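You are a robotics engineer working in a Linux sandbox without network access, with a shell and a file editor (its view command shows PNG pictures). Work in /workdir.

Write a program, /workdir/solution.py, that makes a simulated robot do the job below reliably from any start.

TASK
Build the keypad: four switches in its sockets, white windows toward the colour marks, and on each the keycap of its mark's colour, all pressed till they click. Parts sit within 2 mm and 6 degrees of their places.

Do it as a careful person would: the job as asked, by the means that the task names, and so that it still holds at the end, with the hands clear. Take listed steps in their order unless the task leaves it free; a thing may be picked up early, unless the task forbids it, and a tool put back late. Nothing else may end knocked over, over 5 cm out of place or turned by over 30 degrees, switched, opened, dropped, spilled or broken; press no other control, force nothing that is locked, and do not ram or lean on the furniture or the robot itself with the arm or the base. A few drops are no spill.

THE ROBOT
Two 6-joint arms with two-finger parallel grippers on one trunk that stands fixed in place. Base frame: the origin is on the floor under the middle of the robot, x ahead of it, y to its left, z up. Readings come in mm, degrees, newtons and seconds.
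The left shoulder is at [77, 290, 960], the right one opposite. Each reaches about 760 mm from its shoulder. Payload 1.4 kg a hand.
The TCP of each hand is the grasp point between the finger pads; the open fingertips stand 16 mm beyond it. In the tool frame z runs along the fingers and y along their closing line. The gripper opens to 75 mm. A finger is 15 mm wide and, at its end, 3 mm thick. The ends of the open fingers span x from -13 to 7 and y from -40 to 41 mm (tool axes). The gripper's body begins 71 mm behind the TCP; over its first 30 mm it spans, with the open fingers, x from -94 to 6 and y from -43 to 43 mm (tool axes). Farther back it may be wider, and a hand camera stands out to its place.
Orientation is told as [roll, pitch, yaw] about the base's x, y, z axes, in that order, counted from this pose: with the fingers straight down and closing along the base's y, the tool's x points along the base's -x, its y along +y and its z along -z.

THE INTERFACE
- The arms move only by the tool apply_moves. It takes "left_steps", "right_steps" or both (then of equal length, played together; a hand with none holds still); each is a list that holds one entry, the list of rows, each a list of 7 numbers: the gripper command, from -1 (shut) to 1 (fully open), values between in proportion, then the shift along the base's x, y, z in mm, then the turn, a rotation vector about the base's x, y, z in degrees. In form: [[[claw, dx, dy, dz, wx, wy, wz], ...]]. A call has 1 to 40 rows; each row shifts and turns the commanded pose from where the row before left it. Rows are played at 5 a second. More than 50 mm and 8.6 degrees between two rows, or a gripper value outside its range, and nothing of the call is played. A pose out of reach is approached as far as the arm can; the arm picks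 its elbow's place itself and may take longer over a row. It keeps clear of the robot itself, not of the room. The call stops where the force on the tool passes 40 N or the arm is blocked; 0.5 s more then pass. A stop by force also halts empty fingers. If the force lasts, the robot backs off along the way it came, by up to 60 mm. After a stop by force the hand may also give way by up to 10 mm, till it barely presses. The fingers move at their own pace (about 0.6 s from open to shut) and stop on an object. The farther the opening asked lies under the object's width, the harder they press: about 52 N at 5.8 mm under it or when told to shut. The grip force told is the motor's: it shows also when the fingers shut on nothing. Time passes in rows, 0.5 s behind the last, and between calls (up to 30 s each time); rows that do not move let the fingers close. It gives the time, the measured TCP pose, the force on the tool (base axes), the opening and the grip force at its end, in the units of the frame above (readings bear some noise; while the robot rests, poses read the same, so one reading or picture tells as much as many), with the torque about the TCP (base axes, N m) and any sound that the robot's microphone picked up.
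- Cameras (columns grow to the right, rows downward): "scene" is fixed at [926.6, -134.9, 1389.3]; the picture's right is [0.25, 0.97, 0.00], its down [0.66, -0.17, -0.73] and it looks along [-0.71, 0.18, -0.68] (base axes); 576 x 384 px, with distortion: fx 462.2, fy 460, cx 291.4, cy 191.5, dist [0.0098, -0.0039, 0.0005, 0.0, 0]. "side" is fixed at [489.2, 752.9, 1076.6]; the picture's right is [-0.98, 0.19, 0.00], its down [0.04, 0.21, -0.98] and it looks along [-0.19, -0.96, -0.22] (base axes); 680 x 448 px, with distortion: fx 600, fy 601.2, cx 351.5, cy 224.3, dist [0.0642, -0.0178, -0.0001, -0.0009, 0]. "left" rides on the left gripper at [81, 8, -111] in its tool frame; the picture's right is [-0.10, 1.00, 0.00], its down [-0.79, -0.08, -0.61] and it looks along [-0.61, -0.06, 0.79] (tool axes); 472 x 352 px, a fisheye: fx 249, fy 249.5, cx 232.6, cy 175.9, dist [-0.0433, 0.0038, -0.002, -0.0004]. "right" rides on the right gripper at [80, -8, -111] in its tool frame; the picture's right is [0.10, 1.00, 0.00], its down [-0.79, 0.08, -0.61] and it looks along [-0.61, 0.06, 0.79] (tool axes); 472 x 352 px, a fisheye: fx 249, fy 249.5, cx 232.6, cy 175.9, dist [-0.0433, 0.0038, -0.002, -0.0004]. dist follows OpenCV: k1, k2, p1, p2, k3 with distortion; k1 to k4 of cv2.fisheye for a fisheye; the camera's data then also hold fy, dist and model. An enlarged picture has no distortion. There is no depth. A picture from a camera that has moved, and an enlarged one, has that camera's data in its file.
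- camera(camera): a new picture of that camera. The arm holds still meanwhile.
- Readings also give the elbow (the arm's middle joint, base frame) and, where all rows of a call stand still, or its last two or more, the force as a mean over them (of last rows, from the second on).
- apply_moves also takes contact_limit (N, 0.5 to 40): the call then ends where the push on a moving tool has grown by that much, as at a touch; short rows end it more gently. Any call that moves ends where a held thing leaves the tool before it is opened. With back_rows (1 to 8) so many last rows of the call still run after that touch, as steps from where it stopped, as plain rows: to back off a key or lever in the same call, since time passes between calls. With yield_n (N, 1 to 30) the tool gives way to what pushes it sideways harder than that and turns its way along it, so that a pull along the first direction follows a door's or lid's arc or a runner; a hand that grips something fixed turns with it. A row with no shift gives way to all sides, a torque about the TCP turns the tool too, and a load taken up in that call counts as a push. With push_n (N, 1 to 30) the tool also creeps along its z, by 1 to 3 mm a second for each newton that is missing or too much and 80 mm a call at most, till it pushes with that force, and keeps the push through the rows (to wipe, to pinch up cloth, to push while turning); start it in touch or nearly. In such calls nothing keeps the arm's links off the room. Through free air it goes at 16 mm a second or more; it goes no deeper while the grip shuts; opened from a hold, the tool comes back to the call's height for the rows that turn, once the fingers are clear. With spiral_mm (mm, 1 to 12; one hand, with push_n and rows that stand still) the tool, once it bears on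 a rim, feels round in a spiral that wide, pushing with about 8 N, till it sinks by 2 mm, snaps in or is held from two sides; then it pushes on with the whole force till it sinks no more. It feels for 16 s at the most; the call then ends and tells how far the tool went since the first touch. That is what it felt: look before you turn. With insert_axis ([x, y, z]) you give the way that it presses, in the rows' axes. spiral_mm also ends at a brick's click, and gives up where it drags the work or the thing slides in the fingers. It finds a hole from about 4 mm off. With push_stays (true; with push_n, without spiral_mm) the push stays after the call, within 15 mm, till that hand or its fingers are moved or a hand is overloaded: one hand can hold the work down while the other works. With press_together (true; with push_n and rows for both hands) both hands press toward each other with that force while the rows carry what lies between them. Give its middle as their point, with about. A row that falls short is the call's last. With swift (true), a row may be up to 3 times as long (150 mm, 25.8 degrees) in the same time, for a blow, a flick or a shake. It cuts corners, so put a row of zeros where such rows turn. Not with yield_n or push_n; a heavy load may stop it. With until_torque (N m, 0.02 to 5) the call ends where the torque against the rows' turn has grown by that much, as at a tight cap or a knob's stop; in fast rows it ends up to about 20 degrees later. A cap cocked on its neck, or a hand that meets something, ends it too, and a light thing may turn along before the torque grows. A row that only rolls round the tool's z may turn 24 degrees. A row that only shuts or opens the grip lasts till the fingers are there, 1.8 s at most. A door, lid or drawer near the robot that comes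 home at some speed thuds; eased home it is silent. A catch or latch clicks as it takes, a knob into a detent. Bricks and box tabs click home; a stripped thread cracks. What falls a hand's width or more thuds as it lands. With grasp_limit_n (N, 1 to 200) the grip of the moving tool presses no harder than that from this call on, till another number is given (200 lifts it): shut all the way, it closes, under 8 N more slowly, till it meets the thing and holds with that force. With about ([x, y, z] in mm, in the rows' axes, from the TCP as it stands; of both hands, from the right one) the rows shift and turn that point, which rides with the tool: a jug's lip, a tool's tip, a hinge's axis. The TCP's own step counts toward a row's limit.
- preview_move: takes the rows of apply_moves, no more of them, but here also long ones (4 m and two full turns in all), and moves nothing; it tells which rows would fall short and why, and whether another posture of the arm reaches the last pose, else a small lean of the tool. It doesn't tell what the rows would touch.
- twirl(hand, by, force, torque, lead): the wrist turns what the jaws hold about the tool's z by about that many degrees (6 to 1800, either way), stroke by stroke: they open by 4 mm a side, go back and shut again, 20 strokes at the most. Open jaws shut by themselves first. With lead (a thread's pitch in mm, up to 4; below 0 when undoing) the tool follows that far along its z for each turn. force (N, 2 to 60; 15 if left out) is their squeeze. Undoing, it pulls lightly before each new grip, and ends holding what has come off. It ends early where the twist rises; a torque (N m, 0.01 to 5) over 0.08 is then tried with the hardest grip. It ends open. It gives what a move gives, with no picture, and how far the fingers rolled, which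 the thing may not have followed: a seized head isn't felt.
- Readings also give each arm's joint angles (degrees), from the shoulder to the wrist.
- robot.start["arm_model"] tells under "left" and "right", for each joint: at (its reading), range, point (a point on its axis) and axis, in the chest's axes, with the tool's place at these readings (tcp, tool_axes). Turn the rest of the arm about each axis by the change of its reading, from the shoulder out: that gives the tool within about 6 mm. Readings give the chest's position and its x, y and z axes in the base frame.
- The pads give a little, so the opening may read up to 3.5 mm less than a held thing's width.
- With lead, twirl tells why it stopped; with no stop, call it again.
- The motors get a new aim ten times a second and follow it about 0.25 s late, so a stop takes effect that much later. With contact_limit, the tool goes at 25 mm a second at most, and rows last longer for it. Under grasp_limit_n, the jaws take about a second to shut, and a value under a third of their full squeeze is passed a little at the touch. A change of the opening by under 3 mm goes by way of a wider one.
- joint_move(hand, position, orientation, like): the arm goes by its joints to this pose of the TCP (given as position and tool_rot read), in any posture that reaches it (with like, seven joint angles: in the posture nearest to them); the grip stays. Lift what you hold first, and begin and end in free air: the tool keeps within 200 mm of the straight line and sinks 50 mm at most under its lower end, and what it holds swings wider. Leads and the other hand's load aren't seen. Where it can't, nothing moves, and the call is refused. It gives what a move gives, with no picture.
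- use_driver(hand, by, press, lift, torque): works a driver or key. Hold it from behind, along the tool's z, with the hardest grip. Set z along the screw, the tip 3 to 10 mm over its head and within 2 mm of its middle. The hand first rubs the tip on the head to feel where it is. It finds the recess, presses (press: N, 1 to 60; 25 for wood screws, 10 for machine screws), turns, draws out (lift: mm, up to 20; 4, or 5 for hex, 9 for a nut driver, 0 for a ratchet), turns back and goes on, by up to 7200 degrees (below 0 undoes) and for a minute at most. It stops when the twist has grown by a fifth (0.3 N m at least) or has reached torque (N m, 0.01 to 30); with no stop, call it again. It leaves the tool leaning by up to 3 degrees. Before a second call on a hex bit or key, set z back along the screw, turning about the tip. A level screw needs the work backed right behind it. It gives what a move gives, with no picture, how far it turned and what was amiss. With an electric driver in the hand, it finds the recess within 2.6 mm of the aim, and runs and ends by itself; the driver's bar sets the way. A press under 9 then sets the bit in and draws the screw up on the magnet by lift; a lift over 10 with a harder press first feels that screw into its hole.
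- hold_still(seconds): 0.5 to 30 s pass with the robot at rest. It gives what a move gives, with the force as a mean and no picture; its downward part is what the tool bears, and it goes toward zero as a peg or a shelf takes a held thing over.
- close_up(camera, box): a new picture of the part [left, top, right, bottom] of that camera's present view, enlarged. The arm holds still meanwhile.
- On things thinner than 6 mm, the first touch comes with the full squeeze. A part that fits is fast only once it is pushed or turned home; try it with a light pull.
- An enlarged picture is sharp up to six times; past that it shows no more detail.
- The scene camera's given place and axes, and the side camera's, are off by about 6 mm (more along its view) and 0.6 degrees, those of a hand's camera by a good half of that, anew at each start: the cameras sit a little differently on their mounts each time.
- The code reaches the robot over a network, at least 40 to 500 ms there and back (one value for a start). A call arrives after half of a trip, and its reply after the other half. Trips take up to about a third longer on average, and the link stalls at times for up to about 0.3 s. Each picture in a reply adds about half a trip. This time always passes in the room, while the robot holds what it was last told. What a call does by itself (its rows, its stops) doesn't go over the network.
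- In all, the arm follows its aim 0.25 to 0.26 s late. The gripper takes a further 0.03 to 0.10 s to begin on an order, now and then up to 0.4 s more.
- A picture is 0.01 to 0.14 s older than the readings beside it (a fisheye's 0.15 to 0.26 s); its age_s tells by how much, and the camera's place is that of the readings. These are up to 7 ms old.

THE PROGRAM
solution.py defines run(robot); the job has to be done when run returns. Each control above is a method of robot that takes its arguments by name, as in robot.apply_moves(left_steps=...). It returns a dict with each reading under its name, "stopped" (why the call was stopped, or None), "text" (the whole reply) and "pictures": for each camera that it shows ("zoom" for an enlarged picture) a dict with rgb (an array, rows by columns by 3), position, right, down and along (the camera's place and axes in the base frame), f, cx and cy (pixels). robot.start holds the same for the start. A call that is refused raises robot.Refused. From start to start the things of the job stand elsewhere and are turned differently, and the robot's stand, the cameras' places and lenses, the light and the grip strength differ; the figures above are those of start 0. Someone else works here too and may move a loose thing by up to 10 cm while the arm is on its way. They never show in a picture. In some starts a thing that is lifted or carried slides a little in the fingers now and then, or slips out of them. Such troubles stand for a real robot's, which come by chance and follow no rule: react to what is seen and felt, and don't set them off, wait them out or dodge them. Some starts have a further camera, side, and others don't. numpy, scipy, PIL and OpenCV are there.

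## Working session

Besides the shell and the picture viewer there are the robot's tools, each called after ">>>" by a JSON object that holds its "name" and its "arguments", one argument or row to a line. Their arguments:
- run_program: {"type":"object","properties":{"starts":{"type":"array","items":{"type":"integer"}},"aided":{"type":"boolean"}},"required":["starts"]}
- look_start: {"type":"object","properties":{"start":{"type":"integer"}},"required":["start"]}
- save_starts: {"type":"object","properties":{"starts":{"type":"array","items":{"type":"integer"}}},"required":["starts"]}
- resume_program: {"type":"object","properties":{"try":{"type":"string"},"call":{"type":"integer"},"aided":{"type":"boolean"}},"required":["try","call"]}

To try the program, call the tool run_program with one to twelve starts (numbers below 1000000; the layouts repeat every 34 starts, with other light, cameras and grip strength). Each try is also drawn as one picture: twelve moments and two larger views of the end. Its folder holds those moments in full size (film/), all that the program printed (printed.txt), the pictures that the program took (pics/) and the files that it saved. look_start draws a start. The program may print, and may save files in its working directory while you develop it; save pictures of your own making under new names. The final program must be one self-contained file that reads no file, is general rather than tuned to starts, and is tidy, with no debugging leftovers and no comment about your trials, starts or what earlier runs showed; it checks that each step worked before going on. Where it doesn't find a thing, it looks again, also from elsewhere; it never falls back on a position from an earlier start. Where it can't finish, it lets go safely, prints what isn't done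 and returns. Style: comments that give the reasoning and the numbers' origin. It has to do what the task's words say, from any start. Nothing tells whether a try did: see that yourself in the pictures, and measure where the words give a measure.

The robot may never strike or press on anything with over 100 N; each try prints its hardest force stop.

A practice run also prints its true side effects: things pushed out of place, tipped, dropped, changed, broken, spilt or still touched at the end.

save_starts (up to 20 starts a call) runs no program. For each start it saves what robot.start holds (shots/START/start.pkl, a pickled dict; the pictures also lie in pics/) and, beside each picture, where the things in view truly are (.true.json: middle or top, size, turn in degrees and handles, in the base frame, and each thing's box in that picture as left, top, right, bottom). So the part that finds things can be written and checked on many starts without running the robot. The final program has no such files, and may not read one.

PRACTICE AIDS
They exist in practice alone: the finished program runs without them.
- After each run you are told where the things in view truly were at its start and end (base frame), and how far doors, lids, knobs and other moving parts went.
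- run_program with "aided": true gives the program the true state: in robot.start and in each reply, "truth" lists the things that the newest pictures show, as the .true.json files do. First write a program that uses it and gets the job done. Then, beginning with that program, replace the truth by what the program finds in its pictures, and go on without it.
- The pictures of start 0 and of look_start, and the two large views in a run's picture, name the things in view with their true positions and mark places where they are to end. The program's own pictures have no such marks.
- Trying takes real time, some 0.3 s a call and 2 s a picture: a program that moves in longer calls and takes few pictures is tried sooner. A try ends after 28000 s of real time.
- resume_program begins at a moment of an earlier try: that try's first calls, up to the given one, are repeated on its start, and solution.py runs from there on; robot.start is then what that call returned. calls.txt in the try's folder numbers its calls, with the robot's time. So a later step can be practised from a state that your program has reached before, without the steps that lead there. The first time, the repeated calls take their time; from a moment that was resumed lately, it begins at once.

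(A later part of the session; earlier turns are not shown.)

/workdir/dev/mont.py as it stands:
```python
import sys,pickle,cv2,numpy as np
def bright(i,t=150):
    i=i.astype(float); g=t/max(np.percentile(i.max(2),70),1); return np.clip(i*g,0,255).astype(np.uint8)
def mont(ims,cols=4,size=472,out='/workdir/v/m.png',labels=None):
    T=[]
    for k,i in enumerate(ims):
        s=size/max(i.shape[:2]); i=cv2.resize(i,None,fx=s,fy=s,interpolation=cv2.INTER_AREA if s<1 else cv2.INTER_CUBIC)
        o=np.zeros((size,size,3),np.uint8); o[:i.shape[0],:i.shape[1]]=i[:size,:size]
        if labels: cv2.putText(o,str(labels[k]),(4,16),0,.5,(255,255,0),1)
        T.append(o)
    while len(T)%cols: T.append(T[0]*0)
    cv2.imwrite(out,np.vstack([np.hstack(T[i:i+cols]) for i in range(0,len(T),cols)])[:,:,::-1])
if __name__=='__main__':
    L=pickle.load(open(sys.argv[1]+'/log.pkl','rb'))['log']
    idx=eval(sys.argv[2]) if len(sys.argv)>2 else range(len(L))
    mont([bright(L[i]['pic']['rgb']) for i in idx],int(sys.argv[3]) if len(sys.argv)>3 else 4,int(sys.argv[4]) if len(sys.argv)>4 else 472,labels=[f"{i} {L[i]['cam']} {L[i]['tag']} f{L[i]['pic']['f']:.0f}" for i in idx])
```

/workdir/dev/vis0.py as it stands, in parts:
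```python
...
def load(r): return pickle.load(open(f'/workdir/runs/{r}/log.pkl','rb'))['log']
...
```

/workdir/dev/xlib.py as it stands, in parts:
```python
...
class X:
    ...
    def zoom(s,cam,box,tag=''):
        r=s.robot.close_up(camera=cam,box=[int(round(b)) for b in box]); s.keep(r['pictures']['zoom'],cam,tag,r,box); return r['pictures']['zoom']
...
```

>>> {"name": "run_program", "arguments": {
  "starts": [900001,900002,900003,900004,900005,900006,900007,900008,900009,900010,900011,900012]
}}

```text
start 900001: the program ran to its end; ended at 698 s after 423 calls; force stops 0; side effects: none; picture: runs/040_start900001/film.png
truly, at the start (base frame, mm): keypad case middle [434.0, 121.0, 759.0], turned -49.0 degrees; key switch middle [381.0, 312.0, 759.0], turned -9.0 degrees; key switch middle [540.0, 195.0, 759.0], turned 180.0 degrees; key switch middle [348.0, 122.0, 759.0], turned -130.0 degrees; key switch middle [346.0, 256.0, 759.0], turned 107.0 degrees; green keycap middle [472.0, 27.0, 755.0], turned -23.0 degrees; red keycap middle [341.0, 189.0, 755.0], turned 99.0 degrees; blue keycap middle [560.0, 140.0, 755.0], turned -125.0 degrees; yellow keycap middle [420.0, 55.0, 755.0], turned -13.0 degrees; red circuit board middle [484.0, 386.0, 753.0], turned -45.0 degrees; switch holder middle [501.0, 140.0, 754.0], turned -45.0 degrees; antistatic brush middle [546.0, 300.0, 758.0], turned -37.0 degrees; parts tray middle [648.0, 217.0, 758.0], turned -45.0 degrees; pair of tweezers middle [234.0, 660.0, 755.0], turned -89.0 degrees; tweezer leg middle [240.0, 648.0, 755.0], turned to -0.0 degrees (shut 0.0, open 4.0)
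truly, at the end (base frame, mm): keypad case middle [434.0, 122.0, 759.0], turned -49.0 degrees; key switch middle [446.0, 119.0, 769.0], turned -50.0 degrees; key switch middle [421.0, 148.0, 769.0], turned -49.0 degrees; key switch middle [458.0, 105.0, 769.0], turned -49.0 degrees; key switch middle [433.0, 134.0, 769.0], turned -49.0 degrees; green keycap middle [421.0, 148.0, 779.0], turned -50.0 degrees; red keycap middle [433.0, 134.0, 779.0], turned 131.0 degrees; blue keycap middle [446.0, 119.0, 779.0], turned -50.0 degrees; yellow keycap middle [458.0, 105.0, 779.0], turned 40.0 degrees; red circuit board middle [484.0, 386.0, 753.0], turned -45.0 degrees; antistatic brush middle [546.0, 300.0, 758.0], turned -37.0 degrees; switch holder middle [501.0, 140.0, 754.0], turned -45.0 degrees; tweezer leg middle [240.0, 648.0, 755.0], turned to -0.0 degrees (shut 0.0, open 4.0); pair of tweezers middle [234.0, 660.0, 755.0], turned -89.0 degrees; test key middle [538.0, 575.0, 768.0], slid to -0.0 (shut 0.0, open 2.0); parts tray middle [648.0, 217.0, 758.0], turned -45.0 degrees
truly, parts that move: tweezer leg turns from 0 (shut) to 4 (open) degrees: -0 at the start, -0 to -0 on the way, -0 at the end; heat key slides from 0 (shut) to 2 (open) mm: -0 at the start, -0 to -0 on the way, -0 at the end; top pedestal drawer slides from 0 (shut) to 455 (open) mm: 0 at the start, 0 to 0 on the way, 0 at the end; test key slides from 0 (shut) to 2 (open) mm: -0 at the start, -0 to -0 on the way, -0 at the end
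All four switches and keycaps are home.

start 900002: the program ran to its end; ended at 901 s after 494 calls; force stops 0; side effects: none; picture: runs/040_start900002/film.png
truly, at the start (base frame, mm): keypad case middle [532.0, 7.0, 759.0], turned 124.0 degrees; key switch middle [405.0, 165.0, 759.0], turned -82.0 degrees; key switch middle [597.0, 106.0, 759.0], turned -136.0 degrees; key switch middle [626.0, 134.0, 759.0], turned 42.0 degrees; key switch middle [564.0, 163.0, 759.0], turned 32.0 degrees; green keycap middle [414.0, 253.0, 755.0], turned 14.0 degrees; red keycap middle [337.0, 197.0, 755.0], turned -136.0 degrees; blue keycap middle [355.0, 241.0, 755.0], turned 176.0 degrees; yellow keycap middle [385.0, 205.0, 755.0], turned 11.0 degrees; switch holder middle [536.0, 105.0, 754.0], turned -45.0 degrees; red circuit board middle [520.0, 350.0, 753.0], turned -45.0 degrees; antistatic brush middle [581.0, 265.0, 758.0], turned -37.0 degrees
truly, at the end (base frame, mm): keypad case middle [533.0, 7.0, 759.0], turned 124.0 degrees; key switch middle [522.0, 11.0, 769.0], turned 125.0 degrees; key switch middle [511.0, 26.0, 769.0], turned 124.0 degrees; key switch middle [544.0, -21.0, 769.0], turned 125.0 degrees; key switch middle [533.0, -5.0, 769.0], turned 124.0 degrees; green keycap middle [544.0, -21.0, 779.0], turned 35.0 degrees; red keycap middle [533.0, -5.0, 779.0], turned -145.0 degrees; blue keycap middle [522.0, 11.0, 779.0], turned 33.0 degrees; yellow keycap middle [511.0, 26.0, 779.0], turned -55.0 degrees; red circuit board middle [520.0, 350.0, 753.0], turned -45.0 degrees; pair of tweezers middle [269.0, 625.0, 755.0], turned -89.0 degrees; tweezer leg middle [275.0, 613.0, 755.0], turned to -0.0 degrees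 (shut 0.0, open 4.0); antistatic brush middle [581.0, 265.0, 758.0], turned -37.0 degrees; switch holder middle [536.0, 105.0, 754.0], turned -45.0 degrees; test key middle [573.0, 540.0, 768.0], slid to -0.0 (shut 0.0, open 2.0); inner frame middle [308.0, 672.0, 757.0], turned -78.0 degrees
truly, parts that move: heat key slides from 0 (shut) to 2 (open) mm: -0 at the start, -0 to -0 on the way, -0 at the end; top pedestal drawer slides from 0 (shut) to 455 (open) mm: 0 at the start, 0 to 0 on the way, 0 at the end; tweezer leg turns from 0 (shut) to 4 (open) degrees: -0 at the start, -0 to -0 on the way, -0 at the end; test key slides from 0 (shut) to 2 (open) mm: -0 at the start, -0 to -0 on the way, -0 at the end
All four switches and keycaps are home.

start 900003: the program ran to its end; ended at 1314 s after 621 calls; force stops 0; side effects: none; picture: runs/040_start900003/film.png
truly, at the start (base frame, mm): keypad case middle [392.0, -57.0, 759.0], turned -88.0 degrees; key switch middle [511.0, -23.0, 759.0], turned 23.0 degrees; key switch middle [423.0, 154.0, 759.0], turned 173.0 degrees; key switch middle [393.0, 108.0, 759.0], turned 161.0 degrees; key switch middle [477.0, -154.0, 759.0], turned 117.0 degrees; green keycap middle [347.0, 103.0, 755.0], turned 106.0 degrees; red keycap middle [539.0, -160.0, 755.0], turned 43.0 degrees; blue keycap middle [324.0, 26.0, 755.0], turned 153.0 degrees; yellow keycap middle [502.0, -89.0, 755.0], turned 5.0 degrees; switch holder middle [453.0, -55.0, 754.0], turned -90.0 degrees; parts tray middle [612.0, -105.0, 758.0], turned -90.0 degrees; antistatic brush middle [598.0, 26.0, 758.0], turned -82.0 degrees; heat key middle [687.0, -84.0, 770.0], slid to -0.0 (shut 0.0, open 2.0);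 pair of tweezers middle [632.0, 501.0, 755.0], turned -134.0 degrees; tweezer leg middle [628.0, 488.0, 755.0], turned to -0.0 degrees (shut 0.0, open 4.0)
truly, at the end (base frame, mm): keypad case middle [392.0, -57.0, 759.0], turned -88.0 degrees; key switch middle [399.0, -66.0, 769.0], turned -87.0 degrees; key switch middle [397.0, -28.0, 769.0], turned -88.0 degrees; key switch middle [398.0, -47.0, 769.0], turned -87.0 degrees; key switch middle [400.0, -85.0, 769.0], turned -88.0 degrees; green keycap middle [397.0, -28.0, 779.0], turned 93.0 degrees; red keycap middle [398.0, -47.0, 779.0], turned 92.0 degrees; blue keycap middle [399.0, -66.0, 779.0], turned 93.0 degrees; yellow keycap middle [400.0, -85.0, 779.0], turned 92.0 degrees; switch holder middle [453.0, -55.0, 754.0], turned -90.0 degrees; pair of tweezers middle [632.0, 501.0, 755.0], turned -134.0 degrees; red circuit board middle [615.0, 130.0, 753.0], turned -90.0 degrees; tweezer leg middle [628.0, 488.0, 755.0], turned to -0.0 degrees (shut 0.0, open 4.0); parts tray middle [612.0, -105.0, 758.0], turned -90.0 degrees
truly, parts that move: heat key slides from 0 (shut) to 2 (open) mm: -0 at the start, -0 to -0 on the way, -0 at the end; tweezer leg turns from 0 (shut) to 4 (open) degrees: -0 at the start, -0 to -0 on the way, -0 at the end; top pedestal drawer slides from 0 (shut) to 455 (open) mm: 0 at the start, 0 to 0 on the way, 0 at the end
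Setback: the switch is not where it was
Setback: the switch lies otherwise than it did
Setback: the switch lies otherwise than it did
All four switches and keycaps are home.

start 900004: the program ran to its end; ended at 716 s after 441 calls; force stops 0; side effects: none; picture: runs/040_start900004/film.png
truly, at the start (base frame, mm): keypad case middle [449.0, 18.0, 759.0], turned -45.0 degrees; key switch middle [340.0, 191.0, 759.0], turned 5.0 degrees; key switch middle [362.0, 222.0, 759.0], turned -87.0 degrees; key switch middle [358.0, 99.0, 759.0], turned 49.0 degrees; key switch middle [318.0, 108.0, 759.0], turned -25.0 degrees; green keycap middle [512.0, -63.0, 755.0], turned -89.0 degrees; red keycap middle [501.0, 179.0, 755.0], turned -43.0 degrees; blue keycap middle [452.0, -66.0, 755.0], turned -19.0 degrees; yellow keycap middle [379.0, 8.0, 755.0], turned 124.0 degrees; red circuit board middle [484.0, 315.0, 753.0], turned -45.0 degrees; antistatic brush middle [546.0, 229.0, 758.0], turned -37.0 degrees; switch holder middle [501.0, 69.0, 754.0], turned -45.0 degrees; parts tray middle [648.0, 147.0, 758.0], turned -45.0 degrees; test key middle [538.0, 504.0, 768.0], slid to -0.0 (shut 0.0, open 2.0); heat key middle [687.0, 215.0, 770.0], slid to -0.0 (shut 0.0, open 2.0); tweezer leg middle [240.0, 578.0, 755.0], turned to -0.0 degrees (shut 0.0, open 4.0)
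truly, at the end (base frame, mm): keypad case middle [450.0, 18.0, 759.0], turned -45.0 degrees; key switch middle [434.0, 43.0, 769.0], turned -45.0 degrees; key switch middle [448.0, 30.0, 769.0], turned -45.0 degrees; key switch middle [461.0, 16.0, 769.0], turned -45.0 degrees; key switch middle [475.0, 3.0, 769.0], turned -43.0 degrees; green keycap middle [434.0, 43.0, 779.0], turned 135.0 degrees; red keycap middle [448.0, 30.0, 779.0], turned -46.0 degrees; blue keycap middle [461.0, 16.0, 779.0], turned -47.0 degrees; yellow keycap middle [475.0, 3.0, 779.0], turned -134.0 degrees; red circuit board middle [484.0, 315.0, 753.0], turned -45.0 degrees; tweezer leg middle [240.0, 578.0, 755.0], turned to -0.0 degrees (shut 0.0, open 4.0); pair of tweezers middle [234.0, 589.0, 755.0], turned -89.0 degrees; antistatic brush middle [546.0, 229.0, 758.0], turned -37.0 degrees; test key middle [538.0, 504.0, 768.0], slid to -0.0 (shut 0.0, open 2.0); switch holder middle [501.0, 69.0, 754.0], turned -45.0 degrees; inner frame middle [273.0, 636.0, 757.0], turned -78.0 degrees
truly, parts that move: test key slides from 0 (shut) to 2 (open) mm: -0 at the start, -0 to -0 on the way, -0 at the end; heat key slides from 0 (shut) to 2 (open) mm: -0 at the start, -0 to -0 on the way, -0 at the end; tweezer leg turns from 0 (shut) to 4 (open) degrees: -0 at the start, -0 to -0 on the way, -0 at the end; top pedestal drawer slides from 0 (shut) to 455 (open) mm: 0 at the start, 0 to 0 on the way, 0 at the end
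All four switches and keycaps are home.

start 900005: the program ran to its end; ended at 770 s after 472 calls; force stops 0; side effects: none; picture: runs/040_start900005/film.png
truly, at the start (base frame, mm): keypad case middle [436.0, 67.0, 759.0], turned 175.0 degrees; key switch middle [521.0, 102.0, 759.0], turned -125.0 degrees; key switch middle [351.0, 64.0, 759.0], turned -162.0 degrees; key switch middle [572.0, 33.0, 759.0], turned 38.0 degrees; key switch middle [585.0, -82.0, 759.0], turned 108.0 degrees; green keycap middle [303.0, 85.0, 755.0], turned -22.0 degrees; red keycap middle [542.0, -92.0, 755.0], turned 148.0 degrees; blue keycap middle [322.0, -77.0, 755.0], turned -169.0 degrees; yellow keycap middle [433.0, -84.0, 755.0], turned 17.0 degrees; parts tray middle [345.0, -162.0, 758.0], turned 180.0 degrees; switch holder middle [395.0, -3.0, 754.0], turned 180.0 degrees; heat key middle [366.0, -237.0, 770.0], slid to -0.0 (shut 0.0, open 2.0); antistatic brush middle [476.0, -148.0, 758.0], turned -172.0 degrees; screen warmer middle [450.0, -313.0, 761.0], turned 180.0 degrees; red circuit board middle [580.0, -165.0, 753.0], turned 180.0 degrees
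truly, at the end (base frame, mm): keypad case middle [435.0, 66.0, 759.0], turned 174.0 degrees; key switch middle [425.0, 60.0, 769.0], turned 174.0 degrees; key switch middle [406.0, 62.0, 769.0], turned 174.0 degrees; key switch middle [444.0, 58.0, 769.0], turned 174.0 degrees; key switch middle [463.0, 56.0, 769.0], turned 175.0 degrees; green keycap middle [463.0, 56.0, 779.0], turned 84.0 degrees; red keycap middle [444.0, 58.0, 779.0], turned 174.0 degrees; blue keycap middle [425.0, 60.0, 779.0], turned -96.0 degrees; yellow keycap middle [406.0, 62.0, 779.0], turned -95.0 degrees; heat key middle [366.0, -237.0, 770.0], slid to -0.0 (shut 0.0, open 2.0); screen warmer middle [450.0, -313.0, 761.0], turned 180.0 degrees; parts tray middle [345.0, -162.0, 758.0], turned 180.0 degrees; screen cloth middle [368.0, -498.0, 753.0], its own corners [[446.0, -425.0, 752.0], [300.0, -421.0, 754.0], [291.0, -567.0, 753.0], [438.0, -571.0, 753.0]], 100% lying open; antistatic brush middle [476.0, -148.0, 758.0], turned -172.0 degrees; red circuit board middle [580.0, -165.0, 753.0], turned 180.0 degrees; switch holder middle [395.0, -3.0, 754.0], turned 180.0 degrees
truly, parts that move: heat key slides from 0 (shut) to 2 (open) mm: -0 at the start, -0 to -0 on the way, -0 at the end; top pedestal drawer slides from 0 (shut) to 455 (open) mm: 0 at the start, 0 to 0 on the way, 0 at the end; test key slides from 0 (shut) to 2 (open) mm: -0 at the start, -0 to -0 on the way, -0 at the end
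All four switches and keycaps are home.

start 900006: the program ran to its end; ended at 756 s after 412 calls; force stops 0; side effects: none; picture: runs/040_start900006/film.png
truly, at the start (base frame, mm): keypad case middle [383.0, 32.0, 759.0], turned -45.0 degrees; key switch middle [421.0, 143.0, 759.0], turned 81.0 degrees; key switch middle [481.0, 121.0, 759.0], turned 52.0 degrees; key switch middle [273.0, 85.0, 759.0], turned 117.0 degrees; key switch middle [400.0, 222.0, 759.0], turned -4.0 degrees; green keycap middle [300.0, 33.0, 755.0], turned -109.0 degrees; red keycap middle [296.0, 200.0, 755.0], turned -40.0 degrees; blue keycap middle [512.0, 6.0, 755.0], turned -5.0 degrees; yellow keycap middle [345.0, -13.0, 755.0], turned -125.0 degrees; red circuit board middle [414.0, 315.0, 753.0], turned -45.0 degrees; antistatic brush middle [475.0, 229.0, 758.0], turned -37.0 degrees; switch holder middle [430.0, 69.0, 754.0], turned -45.0 degrees; parts tray middle [578.0, 147.0, 758.0], turned -45.0 degrees; heat key middle [616.0, 214.0, 770.0], slid to -0.0 (shut 0.0, open 2.0); screen warmer middle [610.0, 327.0, 761.0], turned -45.0 degrees; test key middle [467.0, 504.0, 768.0], slid to -0.0 (shut 0.0, open 2.0)
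truly, at the end (base frame, mm): keypad case middle [384.0, 32.0, 759.0], turned -46.0 degrees; key switch middle [396.0, 30.0, 769.0], turned -46.0 degrees; key switch middle [382.0, 44.0, 769.0], turned -46.0 degrees; key switch middle [409.0, 17.0, 769.0], turned -46.0 degrees; key switch middle [369.0, 58.0, 769.0], turned -45.0 degrees; green keycap middle [369.0, 58.0, 779.0], turned -46.0 degrees; red keycap middle [382.0, 44.0, 779.0], turned -136.0 degrees; blue keycap middle [396.0, 30.0, 779.0], turned -46.0 degrees; yellow keycap middle [409.0, 17.0, 779.0], turned 44.0 degrees; red circuit board middle [414.0, 315.0, 753.0], turned -45.0 degrees; antistatic brush middle [475.0, 229.0, 758.0], turned -37.0 degrees; test key middle [467.0, 504.0, 768.0], slid to -0.0 (shut 0.0, open 2.0); battery tester middle [468.0, 539.0, 759.0], turned -45.0 degrees; tweezer leg middle [169.0, 578.0, 755.0], turned to -0.0 degrees (shut 0.0, open 4.0); pair of tweezers middle [163.0, 589.0, 755.0], turned -89.0 degrees; switch holder middle [430.0, 69.0, 754.0], turned -45.0 degrees
truly, parts that move: heat key slides from 0 (shut) to 2 (open) mm: -0 at the start, -0 to -0 on the way, -0 at the end; test key slides from 0 (shut) to 2 (open) mm: -0 at the start, -0 to -0 on the way, -0 at the end; top pedestal drawer slides from 0 (shut) to 455 (open) mm: 0 at the start, 0 to 0 on the way, 0 at the end; tweezer leg turns from 0 (shut) to 4 (open) degrees: -0 at the start, -0 to -0 on the way, -0 at the end
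All four switches and keycaps are home.

start 900007: the program ran to its end; ended at 868 s after 425 calls; force stops 0; side effects: none; picture: runs/040_start900007/film.png
truly, at the start (base frame, mm): keypad case middle [428.0, -18.0, 759.0], turned -48.0 degrees; key switch middle [487.0, 87.0, 759.0], turned 140.0 degrees; key switch middle [454.0, -106.0, 759.0], turned 54.0 degrees; key switch middle [394.0, -68.0, 759.0], turned -58.0 degrees; key switch middle [340.0, 43.0, 759.0], turned 141.0 degrees; green keycap middle [348.0, 184.0, 755.0], turned -123.0 degrees; red keycap middle [378.0, 97.0, 755.0], turned -72.0 degrees; blue keycap middle [460.0, 123.0, 755.0], turned -108.0 degrees; yellow keycap middle [561.0, -17.0, 755.0], turned 157.0 degrees; switch holder middle [465.0, 34.0, 754.0], turned -45.0 degrees; antistatic brush middle [510.0, 194.0, 758.0], turned -37.0 degrees; red circuit board middle [449.0, 279.0, 753.0], turned -45.0 degrees; parts tray middle [613.0, 111.0, 758.0], turned -45.0 degrees; heat key middle [651.0, 179.0, 770.0], slid to -0.0 (shut 0.0, open 2.0); screen warmer middle [645.0, 292.0, 761.0], turned -45.0 degrees
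truly, at the end (base frame, mm): keypad case middle [428.0, -17.0, 759.0], turned -48.0 degrees; key switch middle [414.0, 9.0, 769.0], turned -48.0 degrees; key switch middle [440.0, -19.0, 769.0], turned -49.0 degrees; key switch middle [452.0, -33.0, 769.0], turned -48.0 degrees; key switch middle [427.0, -5.0, 769.0], turned -49.0 degrees; green keycap middle [414.0, 9.0, 779.0], turned -138.0 degrees; red keycap middle [427.0, -5.0, 779.0], turned -49.0 degrees; blue keycap middle [440.0, -19.0, 779.0], turned -48.0 degrees; yellow keycap middle [452.0, -33.0, 779.0], turned 132.0 degrees; red circuit board middle [449.0, 279.0, 753.0], turned -45.0 degrees; test key middle [503.0, 469.0, 768.0], slid to -0.0 (shut 0.0, open 2.0); tweezer leg middle [205.0, 542.0, 755.0], turned to -0.0 degrees (shut 0.0, open 4.0); pair of tweezers middle [198.0, 554.0, 755.0], turned -89.0 degrees; antistatic brush middle [510.0, 194.0, 758.0], turned -37.0 degrees; battery tester middle [503.0, 503.0, 759.0], turned -45.0 degrees; inner frame middle [238.0, 601.0, 757.0], turned -78.0 degrees
truly, parts that move: heat key slides from 0 (shut) to 2 (open) mm: -0 at the start, -0 to -0 on the way, -0 at the end; test key slides from 0 (shut) to 2 (open) mm: -0 at the start, -0 to -0 on the way, -0 at the end; top pedestal drawer slides from 0 (shut) to 455 (open) mm: 0 at the start, 0 to 0 on the way, 0 at the end; tweezer leg turns from 0 (shut) to 4 (open) degrees: -0 at the start, -0 to -0 on the way, -0 at the end
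All four switches and keycaps are home.

start 900008: the program ran to its end; ended at 1130 s after 648 calls; force stops 0; side effects: none; picture: runs/040_start900008/film.png
truly, at the start (base frame, mm): keypad case middle [417.0, -30.0, 759.0], turned -61.0 degrees; key switch middle [518.0, 104.0, 759.0], turned 140.0 degrees; key switch middle [574.0, 54.0, 759.0], turned -105.0 degrees; key switch middle [551.0, 24.0, 759.0], turned -173.0 degrees; key switch middle [327.0, 53.0, 759.0], turned -123.0 degrees; green keycap middle [322.0, 134.0, 755.0], turned 69.0 degrees; red keycap middle [480.0, -158.0, 755.0], turned -59.0 degrees; blue keycap middle [439.0, 82.0, 755.0], turned -62.0 degrees; yellow keycap middle [630.0, -13.0, 755.0], turned 92.0 degrees; switch holder middle [501.0, -1.0, 754.0], turned -45.0 degrees; red circuit board middle [484.0, 244.0, 753.0], turned -45.0 degrees; antistatic brush middle [546.0, 158.0, 758.0], turned -37.0 degrees; parts tray middle [648.0, 76.0, 758.0], turned -45.0 degrees; heat key middle [687.0, 144.0, 770.0], slid to -0.0 (shut 0.0, open 2.0); test key middle [538.0, 433.0, 768.0], slid to -0.0 (shut 0.0, open 2.0); screen warmer middle [681.0, 256.0, 761.0], turned -45.0 degrees
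truly, at the end (base frame, mm): keypad case middle [419.0, -30.0, 759.0], turned -59.0 degrees; key switch middle [429.0, -35.0, 769.0], turned -59.0 degrees; key switch middle [420.0, -19.0, 769.0], turned -60.0 degrees; key switch middle [410.0, -2.0, 769.0], turned -59.0 degrees; key switch middle [439.0, -51.0, 769.0], turned -60.0 degrees; green keycap middle [410.0, -2.0, 779.0], turned 120.0 degrees; red keycap middle [420.0, -19.0, 779.0], turned 120.0 degrees; blue keycap middle [429.0, -35.0, 779.0], turned -60.0 degrees; yellow keycap middle [439.0, -51.0, 779.0], turned -151.0 degrees; tweezer leg middle [240.0, 507.0, 755.0], turned to -0.0 degrees (shut 0.0, open 4.0); pair of tweezers middle [234.0, 518.0, 755.0], turned -89.0 degrees; red circuit board middle [484.0, 244.0, 753.0], turned -45.0 degrees; inner frame middle [273.0, 566.0, 757.0], turned -78.0 degrees; test key middle [538.0, 433.0, 768.0], slid to -0.0 (shut 0.0, open 2.0); swivel cap middle [233.0, 586.0, 758.0], turned to -0.0 degrees (shut 0.0, open 360.0); battery tester middle [539.0, 468.0, 759.0], turned -45.0 degrees
truly, parts that move: heat key slides from 0 (shut) to 2 (open) mm: -0 at the start, -0 to -0 on the way, -0 at the end; test key slides from 0 (shut) to 2 (open) mm: -0 at the start, -0 to -0 on the way, -0 at the end; top pedestal drawer slides from 0 (shut) to 455 (open) mm: 0 at the start, 0 to 0 on the way, 0 at the end; tweezer leg turns from 0 (shut) to 4 (open) degrees: -0 at the start, -0 to -0 on the way, -0 at the end; swivel cap turns from 0 (shut) to 360 (open) degrees: -0 at the start, -0 to -0 on the way, -0 at the end
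Setback: the switch is not made out between the fingers
Setback: the switch is not where it was
Setback: the switch lies otherwise than it did
All four switches and keycaps are home.

start 900009: the program ran to its end; ended at 856 s after 500 calls; force stops 0; side effects: none; picture: runs/040_start900009/film.png
truly, at the start (base frame, mm): keypad case middle [482.0, 88.0, 759.0], turned -160.0 degrees; key switch middle [352.0, -73.0, 759.0], turned -12.0 degrees; key switch middle [499.0, -23.0, 759.0], turned 59.0 degrees; key switch middle [336.0, 122.0, 759.0], turned 109.0 degrees; key switch middle [395.0, -91.0, 759.0], turned -55.0 degrees; green keycap middle [383.0, 60.0, 755.0], turned 83.0 degrees; red keycap middle [295.0, 101.0, 755.0], turned 138.0 degrees; blue keycap middle [335.0, 38.0, 755.0], turned 2.0 degrees; yellow keycap middle [568.0, 64.0, 755.0], turned -85.0 degrees; parts tray middle [345.0, -162.0, 758.0], turned 180.0 degrees; switch holder middle [395.0, -3.0, 754.0], turned 180.0 degrees; heat key middle [366.0, -237.0, 770.0], slid to -0.0 (shut 0.0, open 2.0); antistatic brush middle [476.0, -148.0, 758.0], turned -172.0 degrees; screen warmer middle [450.0, -313.0, 761.0], turned 180.0 degrees; red circuit board middle [580.0, -165.0, 753.0], turned 180.0 degrees
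truly, at the end (base frame, mm): keypad case middle [482.0, 88.0, 759.0], turned -159.0 degrees; key switch middle [494.0, 84.0, 769.0], turned -159.0 degrees; key switch middle [512.0, 91.0, 769.0], turned -160.0 degrees; key switch middle [458.0, 71.0, 769.0], turned -160.0 degrees; key switch middle [476.0, 78.0, 769.0], turned -159.0 degrees; green keycap middle [512.0, 91.0, 779.0], turned 111.0 degrees; red keycap middle [494.0, 84.0, 779.0], turned -70.0 degrees; blue keycap middle [476.0, 78.0, 779.0], turned 20.0 degrees; yellow keycap middle [458.0, 71.0, 779.0], turned -70.0 degrees; heat key middle [366.0, -237.0, 770.0], slid to -0.0 (shut 0.0, open 2.0); screen warmer middle [450.0, -313.0, 761.0], turned 180.0 degrees; parts tray middle [345.0, -162.0, 758.0], turned 180.0 degrees; screen cloth middle [368.0, -498.0, 753.0], its own corners [[446.0, -425.0, 752.0], [300.0, -421.0, 754.0], [291.0, -567.0, 753.0], [438.0, -571.0, 753.0]], 100% lying open; antistatic brush middle [476.0, -148.0, 758.0], turned -172.0 degrees; red circuit board middle [580.0, -165.0, 753.0], turned 180.0 degrees; switch holder middle [395.0, -3.0, 754.0], turned 180.0 degrees
truly, parts that move: heat key slides from 0 (shut) to 2 (open) mm: -0 at the start, -0 to -0 on the way, -0 at the end; top pedestal drawer slides from 0 (shut) to 455 (open) mm: 0 at the start, 0 to 0 on the way, 0 at the end
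All four switches and keycaps are home.

start 900010: the program ran to its end; ended at 806 s after 484 calls; force stops 0; side effects: none; picture: runs/040_start900010/film.png
truly, at the start (base frame, mm): keypad case middle [425.0, 122.0, 759.0], turned -164.0 degrees; key switch middle [473.0, -120.0, 759.0], turned 124.0 degrees; key switch middle [597.0, -13.0, 759.0], turned -126.0 degrees; key switch middle [375.0, -32.0, 759.0], turned 125.0 degrees; key switch middle [455.0, -92.0, 759.0], turned -41.0 degrees; green keycap middle [541.0, 90.0, 755.0], turned 83.0 degrees; red keycap middle [557.0, -145.0, 755.0], turned 118.0 degrees; blue keycap middle [532.0, -179.0, 755.0], turned -170.0 degrees; yellow keycap middle [496.0, -61.0, 755.0], turned 147.0 degrees; red circuit board middle [520.0, 209.0, 753.0], turned -45.0 degrees; antistatic brush middle [581.0, 123.0, 758.0], turned -37.0 degrees; switch holder middle [536.0, -37.0, 754.0], turned -45.0 degrees; pair of tweezers middle [269.0, 483.0, 755.0], turned -89.0 degrees; tweezer leg middle [275.0, 472.0, 755.0], turned to -0.0 degrees (shut 0.0, open 4.0); test key middle [573.0, 398.0, 768.0], slid to -0.0 (shut 0.0, open 2.0); parts tray middle [684.0, 41.0, 758.0], turned -45.0 degrees
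truly, at the end (base frame, mm): keypad case middle [424.0, 122.0, 759.0], turned -164.0 degrees; key switch middle [417.0, 112.0, 769.0], turned -165.0 degrees; key switch middle [435.0, 118.0, 769.0], turned -164.0 degrees; key switch middle [399.0, 107.0, 769.0], turned -164.0 degrees; key switch middle [454.0, 123.0, 769.0], turned -164.0 degrees; green keycap middle [454.0, 123.0, 779.0], turned 107.0 degrees; red keycap middle [435.0, 118.0, 779.0], turned 106.0 degrees; blue keycap middle [417.0, 112.0, 779.0], turned 107.0 degrees; yellow keycap middle [399.0, 107.0, 779.0], turned 105.0 degrees; tweezer leg middle [275.0, 472.0, 755.0], turned to -0.0 degrees (shut 0.0, open 4.0); pair of tweezers middle [269.0, 483.0, 755.0], turned -89.0 degrees; inner frame middle [308.0, 530.0, 757.0], turned -78.0 degrees; swivel cap middle [269.0, 551.0, 758.0], turned to -0.0 degrees (shut 0.0, open 360.0); red circuit board middle [520.0, 209.0, 753.0], turned -45.0 degrees; test key middle [573.0, 398.0, 768.0], slid to -0.0 (shut 0.0, open 2.0); red screwdriver middle [285.0, 608.0, 757.0], turned -106.0 degrees
truly, parts that move: tweezer leg turns from 0 (shut) to 4 (open) degrees: -0 at the start, -0 to -0 on the way, -0 at the end; test key slides from 0 (shut) to 2 (open) mm: -0 at the start, -0 to -0 on the way, -0 at the end; heat key slides from 0 (shut) to 2 (open) mm: -0 at the start, -0 to -0 on the way, -0 at the end; swivel cap turns from 0 (shut) to 360 (open) degrees: -0 at the start, -0 to -0 on the way, -0 at the end; top pedestal drawer slides from 0 (shut) to 455 (open) mm: 0 at the start, 0 to 0 on the way, 0 at the end
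All four switches and keycaps are home.

start 900011: the program ran to its end; ended at 725 s after 442 calls; force stops 0; side effects: none; picture: runs/040_start900011/film.png
truly, at the start (base frame, mm): keypad case middle [408.0, -11.0, 759.0], turned -41.0 degrees; key switch middle [394.0, 119.0, 759.0], turned 25.0 degrees; key switch middle [308.0, 105.0, 759.0], turned 140.0 degrees; key switch middle [320.0, 171.0, 759.0], turned -59.0 degrees; key switch middle [491.0, 90.0, 759.0], turned 111.0 degrees; green keycap middle [333.0, 29.0, 755.0], turned 52.0 degrees; red keycap middle [471.0, -92.0, 755.0], turned 173.0 degrees; blue keycap middle [568.0, -12.0, 755.0], turned -66.0 degrees; yellow keycap middle [446.0, 135.0, 755.0], turned 103.0 degrees; switch holder middle [465.0, 34.0, 754.0], turned -45.0 degrees; red circuit board middle [449.0, 279.0, 753.0], turned -45.0 degrees; antistatic brush middle [510.0, 194.0, 758.0], turned -37.0 degrees; parts tray middle [613.0, 111.0, 758.0], turned -45.0 degrees; heat key middle [651.0, 179.0, 770.0], slid to -0.0 (shut 0.0, open 2.0); test key middle [503.0, 469.0, 768.0], slid to -0.0 (shut 0.0, open 2.0); screen warmer middle [645.0, 292.0, 761.0], turned -45.0 degrees
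truly, at the end (base frame, mm): keypad case middle [408.0, -10.0, 759.0], turned -42.0 degrees; key switch middle [406.0, 2.0, 769.0], turned -42.0 degrees; key switch middle [434.0, -24.0, 769.0], turned -42.0 degrees; key switch middle [392.0, 14.0, 769.0], turned -42.0 degrees; key switch middle [420.0, -11.0, 769.0], turned -42.0 degrees; green keycap middle [392.0, 14.0, 779.0], turned 138.0 degrees; red keycap middle [406.0, 2.0, 779.0], turned 138.0 degrees; blue keycap middle [420.0, -11.0, 779.0], turned -132.0 degrees; yellow keycap middle [434.0, -24.0, 779.0], turned 139.0 degrees; red circuit board middle [449.0, 279.0, 753.0], turned -45.0 degrees; tweezer leg middle [205.0, 542.0, 755.0], turned to -0.0 degrees (shut 0.0, open 4.0); pair of tweezers middle [198.0, 554.0, 755.0], turned -89.0 degrees; test key middle [503.0, 469.0, 768.0], slid to -0.0 (shut 0.0, open 2.0); antistatic brush middle [510.0, 194.0, 758.0], turned -37.0 degrees; battery tester middle [503.0, 503.0, 759.0], turned -45.0 degrees; inner frame middle [238.0, 601.0, 757.0], turned -78.0 degrees
truly, parts that move: heat key slides from 0 (shut) to 2 (open) mm: -0 at the start, -0 to -0 on the way, -0 at the end; test key slides from 0 (shut) to 2 (open) mm: -0 at the start, -0 to -0 on the way, -0 at the end; top pedestal drawer slides from 0 (shut) to 455 (open) mm: 0 at the start, 0 to 0 on the way, 0 at the end; tweezer leg turns from 0 (shut) to 4 (open) degrees: -0 at the start, -0 to -0 on the way, -0 at the end
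Setback: the green keycap is not where it was
All four switches and keycaps are home.

start 900012: the program ran to its end; ended at 864 s after 451 calls; force stops 0; side effects: none; picture: runs/040_start900012/film.png
truly, at the start (base frame, mm): keypad case middle [444.0, -2.0, 759.0], turned -30.0 degrees; key switch middle [497.0, 134.0, 759.0], turned 55.0 degrees; key switch middle [401.0, 73.0, 759.0], turned 158.0 degrees; key switch middle [613.0, 19.0, 759.0], turned 135.0 degrees; key switch middle [387.0, 180.0, 759.0], turned 54.0 degrees; green keycap middle [423.0, 118.0, 755.0], turned -73.0 degrees; red keycap middle [543.0, 167.0, 755.0], turned 79.0 degrees; blue keycap middle [629.0, 58.0, 755.0], turned 147.0 degrees; yellow keycap middle [563.0, 113.0, 755.0], turned 61.0 degrees; red circuit board middle [520.0, 280.0, 753.0], turned -45.0 degrees; antistatic brush middle [581.0, 194.0, 758.0], turned -37.0 degrees; switch holder middle [536.0, 34.0, 754.0], turned -45.0 degrees; pair of tweezers middle [269.0, 554.0, 755.0], turned -89.0 degrees; tweezer leg middle [275.0, 542.0, 755.0], turned to -0.0 degrees (shut 0.0, open 4.0); test key middle [573.0, 469.0, 768.0], slid to -0.0 (shut 0.0, open 2.0); inner frame middle [308.0, 601.0, 757.0], turned -78.0 degrees
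truly, at the end (base frame, mm): keypad case middle [444.0, -2.0, 759.0], turned -30.0 degrees; key switch middle [423.0, 19.0, 769.0], turned -30.0 degrees; key switch middle [456.0, 0.0, 769.0], turned -30.0 degrees; key switch middle [472.0, -10.0, 769.0], turned -30.0 degrees; key switch middle [439.0, 9.0, 769.0], turned -30.0 degrees; green keycap middle [423.0, 19.0, 779.0], turned -30.0 degrees; red keycap middle [439.0, 9.0, 779.0], turned 60.0 degrees; blue keycap middle [456.0, 0.0, 779.0], turned 150.0 degrees; yellow keycap middle [472.0, -10.0, 779.0], turned 60.0 degrees; pair of tweezers middle [269.0, 554.0, 755.0], turned -89.0 degrees; tweezer leg middle [275.0, 542.0, 755.0], turned to -0.0 degrees (shut 0.0, open 4.0); red circuit board middle [520.0, 280.0, 753.0], turned -45.0 degrees; inner frame middle [308.0, 601.0, 757.0], turned -78.0 degrees; swivel cap middle [269.0, 621.0, 758.0], turned to -0.0 degrees (shut 0.0, open 360.0); test key middle [573.0, 469.0, 768.0], slid to -0.0 (shut 0.0, open 2.0); antistatic brush middle [581.0, 194.0, 758.0], turned -37.0 degrees
truly, parts that move: tweezer leg turns from 0 (shut) to 4 (open) degrees: -0 at the start, -0 to -0 on the way, -0 at the end; test key slides from 0 (shut) to 2 (open) mm: -0 at the start, -0 to -0 on the way, -0 at the end; heat key slides from 0 (shut) to 2 (open) mm: -0 at the start, -0 to -0 on the way, -0 at the end; top pedestal drawer slides from 0 (shut) to 455 (open) mm: 0 at the start, 0 to 0 on the way, 0 at the end; swivel cap turns from 0 (shut) to 360 (open) degrees: -0 at the start, -0 to -0 on the way, -0 at the end
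All four switches and keycaps are home.
```

```bash
cd /workdir/dev; cat > t.py <<'E'
import numpy as np
# end states as reported: case (x,y,yaw); switches; caps in order green, red, blue, yellow
D={1:((434,122,-49),[(446,119,-50),(421,148,-49),(458,105,-49),(433,134,-49)],[(421,148,-50),(433,134,131),(446,119,-50),(458,105,40)]),
2:((533,7,124),[(522,11,125),(511,26,124),(544,-21,125),(533,-5,124)],[(544,-21,35),(533,-5,-145),(522,11,33),(511,26,-55)]),
3:((392,-57,-88),[(399,-66,-87),(397,-28,-88),(398,-47,-87),(400,-85,-88)],[(397,-28,93),(398,-47,92),(399,-66,93),(400,-85,92)]),
4:((450,18,-45),[(434,43,-45),(448,30,-45),(461,16,-45),(475,3,-43)],[(434,43,135),(448,30,-46),(461,16,-47),(475,3,-134)]),
5:((435,66,174),[(425,60,174),(406,62,174),(444,58,174),(463,56,175)],[(463,56,84),(444,58,174),(425,60,-96),(406,62,-95)]),
6:((384,32,-46),[(396,30,-46),(382,44,-46),(409,17,-46),(369,58,-45)],[(369,58,-46),(382,44,-136),(396,30,-46),(409,17,44)]),
7:((428,-17,-48),[(414,9,-48),(440,-19,-49),(452,-33,-48),(427,-5,-49)],[(414,9,-138),(427,-5,-49),(440,-19,-48),(452,-33,132)]),
8:((419,-30,-59),[(429,-35,-59),(420,-19,-60),(410,-2,-59),(439,-51,-60)],[(410,-2,120),(420,-19,120),(429,-35,-60),(439,-51,-151)]),
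9:((482,88,-159),[(494,84,-159),(512,91,-160),(458,71,-160),(476,78,-159)],[(512,91,111),(494,84,-70),(476,78,20),(458,71,-70)]),
10:((424,122,-164),[(417,112,-165),(435,118,-164),(399,107,-164),(454,123,-164)],[(454,123,107),(435,118,106),(417,112,107),(399,107,105)]),
11:((408,-10,-42),[(406,2,-42),(434,-24,-42),(392,14,-42),(420,-11,-42)],[(392,14,138),(406,2,138),(420,-11,-132),(434,-24,139)]),
12:((444,-2,-30),[(423,19,-30),(456,0,-30),(472,-10,-30),(439,9,-30)],[(423,19,-30),(439,9,60),(456,0,150),(472,-10,60)])}
for k,(c,S,C) in D.items():
    a=np.radians(c[2]); R=np.array([[np.cos(a),-np.sin(a)],[np.sin(a),np.cos(a)]]); seats=np.c_[(np.arange(4)-1.5)*19.05,[6.9]*4]@R.T+c[:2]
    S,C=np.array(S),np.array(C)
    print(k,'switch %.1f mm %d deg'%(np.linalg.norm(S[:,None,:2]-seats,axis=2).min(0).max(),abs((S[:,2]-c[2]+180)%360-180).max()),'cap %.1f mm %d deg'%(np.linalg.norm(C[:,:2]-seats,axis=1).max(),abs((C[:,2]-c[2]+45)%90-45).max()))
E
python3 t.py; cat > t2.py <<'E'
from lib import *
ims=[];lab=[]
for s,lo,hi in ((900003,0,0),(900008,0,0)):
    F=sorted(glob.glob('/workdir/runs/040_start%d/pics/*zoom.png'%s),key=lambda f:int(os.path.basename(f).split('_')[0]))
    print(s,' '.join('%s:%.0f/%.0f'%(os.path.basename(f).split('_')[0],json.load(open(f[:-4]+'.json'))['position'][2],json.load(open(f[:-4]+'.json'))['f']/100) for f in F[20:135]))
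E
python3 t2.py
```

```text
1 switch 0.6 mm 1 deg cap 0.6 mm 1 deg
2 switch 0.9 mm 1 deg cap 0.9 mm 1 deg
3 switch 0.9 mm 1 deg cap 0.9 mm 1 deg
4 switch 0.7 mm 2 deg cap 0.7 mm 2 deg
5 switch 0.3 mm 1 deg cap 0.3 mm 1 deg
6 switch 0.8 mm 1 deg cap 0.8 mm 0 deg
7 switch 0.7 mm 1 deg cap 0.7 mm 1 deg
8 switch 0.9 mm 1 deg cap 0.9 mm 2 deg
9 switch 1.2 mm 1 deg cap 1.2 mm 1 deg
10 switch 0.8 mm 1 deg cap 0.8 mm 1 deg
11 switch 0.7 mm 0 deg cap 0.7 mm 1 deg
12 switch 0.8 mm 0 deg cap 0.8 mm 0 deg
900003 067:1028/14 068:1028/10 074:1050/2 075:1050/9 080:981/3 081:981/8 082:981/13 083:981/12 085:981/13 086:982/12 088:982/11 089:982/11 090:982/12 092:982/6 093:982/14 094:982/14 095:982/14 102:1024/3 104:1024/11 105:1024/12 106:1024/11 111:910/12 113:896/14 116:882/14 120:910/14 124:928/14 126:916/14 128:912/14 130:903/14 138:918/14 149:874/12 156:1029/2 157:1029/14 158:1029/9 160:1029/13 161:1029/14 162:1029/14 167:1028/3 168:1028/14 169:1028/14 170:1028/9 171:1028/14 172:1028/14 174:1028/14 175:1028/14 180:1049/2 181:1049/13 182:1049/9 186:925/9 191:861/11 193:848/14 196:834/14 200:862/14 203:866/12 205:859/14 208:850/14 210:844/14 213:843/14 220:908/11 230:925/14 232:908/14 235:891/14 238:891/15 242:920/14 245:925/11 256:917/12 260:818/10 262:797/14 265:785/15 269:815/14 272:936/11 284:928/12 290:868/11 293:847/14 295:840/14 298:840/14 302:867/14 305:933/14 307:924/14 310:927/14 313:917/13 315:909/13 322:917/12 334:939/12 336:926/14 338:913/14 342:943/15 346:818/8 356:808/10 363:819/10 369:922/11 373:938/12 375:921/14 378:907/14 382:936/14 385:819/9 395:812/10 400:930/12 402:914/14 404:900/14 408:927/14 411:879/10 420:873/11 427:914/11 429:898/14 431:884/14 435:911/14 438:928/14 440:917/14 443:909/14 445:902/14 446:902/14 453:918/12 463:893/14 465:880/14
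900008 064:1017/10 066:1017/12 067:1017/10 068:1017/9 073:1035/2 074:1035/9 075:1035/10 076:1035/8 082:975/3 083:975/12 084:975/9 085:975/9 086:975/8 087:975/9 092:926/11 097:918/11 105:1027/3 106:1027/12 111:915/12 113:902/14 115:890/14 119:889/15 122:888/14 127:915/14 130:925/14 133:919/14 135:910/14 137:901/14 145:917/14 157:850/11 159:835/14 161:820/14 166:848/14 169:859/11 174:852/8 185:844/9 192:906/11 197:1005/3 198:1005/9 199:1005/14 200:1005/11 201:1005/13 202:1005/11 204:1005/12 205:1005/10 209:1018/3 210:1018/13 211:1018/14 213:1018/14 214:1018/14 215:1018/14 216:1018/14 217:1018/13 222:1035/2 223:1035/8 224:1035/10 225:1035/8 226:1035/9 231:919/9 235:905/11 237:891/14 239:880/14 243:877/15 247:905/15 250:910/10 260:905/11 267:856/10 269:826/14 271:825/14 274:825/14 278:854/14 282:921/13 284:910/14 286:902/14 288:894/13 295:908/11 307:857/11 309:845/14 312:831/14 315:831/14 319:857/14 322:855/9 333:850/10 339:920/12 341:906/14 343:889/14 347:890/15 351:918/14 354:921/14 356:910/14 358:903/14 360:894/14 368:911/11 381:823/10 385:818/10 387:800/14 389:785/14 393:814/14 396:928/11 406:926/12 410:870/11 412:844/14 414:831/14 418:858/14 421:916/11 432:910/12 438:913/11 440:898/14 442:884/14 447:912/14 450:928/14 452:916/14 454:910/14 456:901/14 463:917/12
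```

View /workdir/runs/040_start900008/film.png

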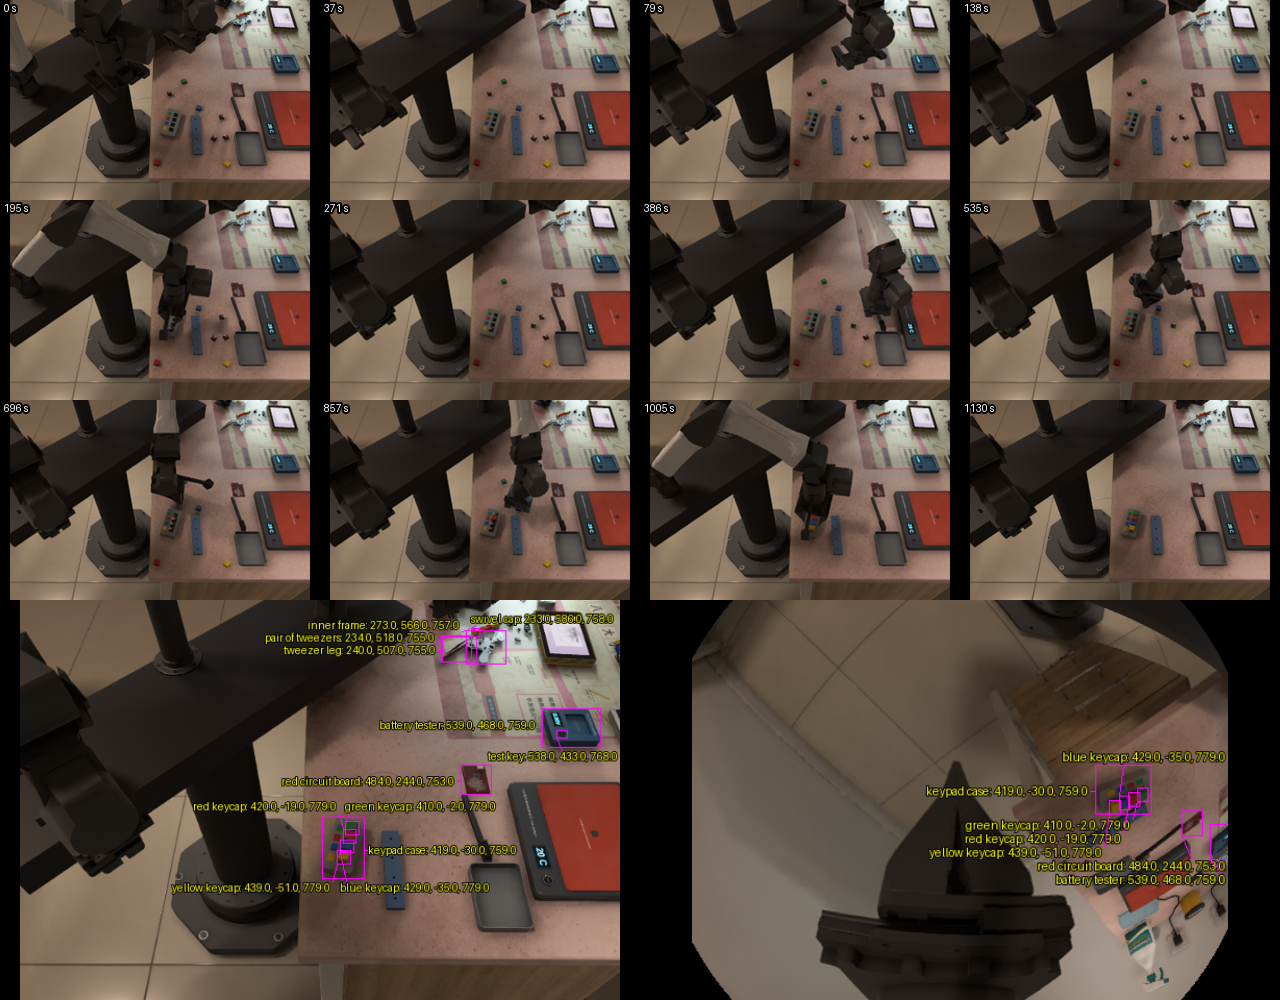

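```bash
cd /workdir/dev; cat > t2.py <<'E'
from lib import *
L=[(900008,n) for n in (161,166,169,174,185,192,231,322,333,339)]+[(900003,n) for n in (149,186,213,220,245,256,260,272,284,346)]
mont([bright(cv2.imread('/workdir/runs/040_start%d/pics/%03d_zoom.png'%x)[:,:,::-1]) for x in L],5,250,labels=['%d:%d'%(s%100,n) for s,n in L])
E
python3 t2.py
```

```text
(no output)
```

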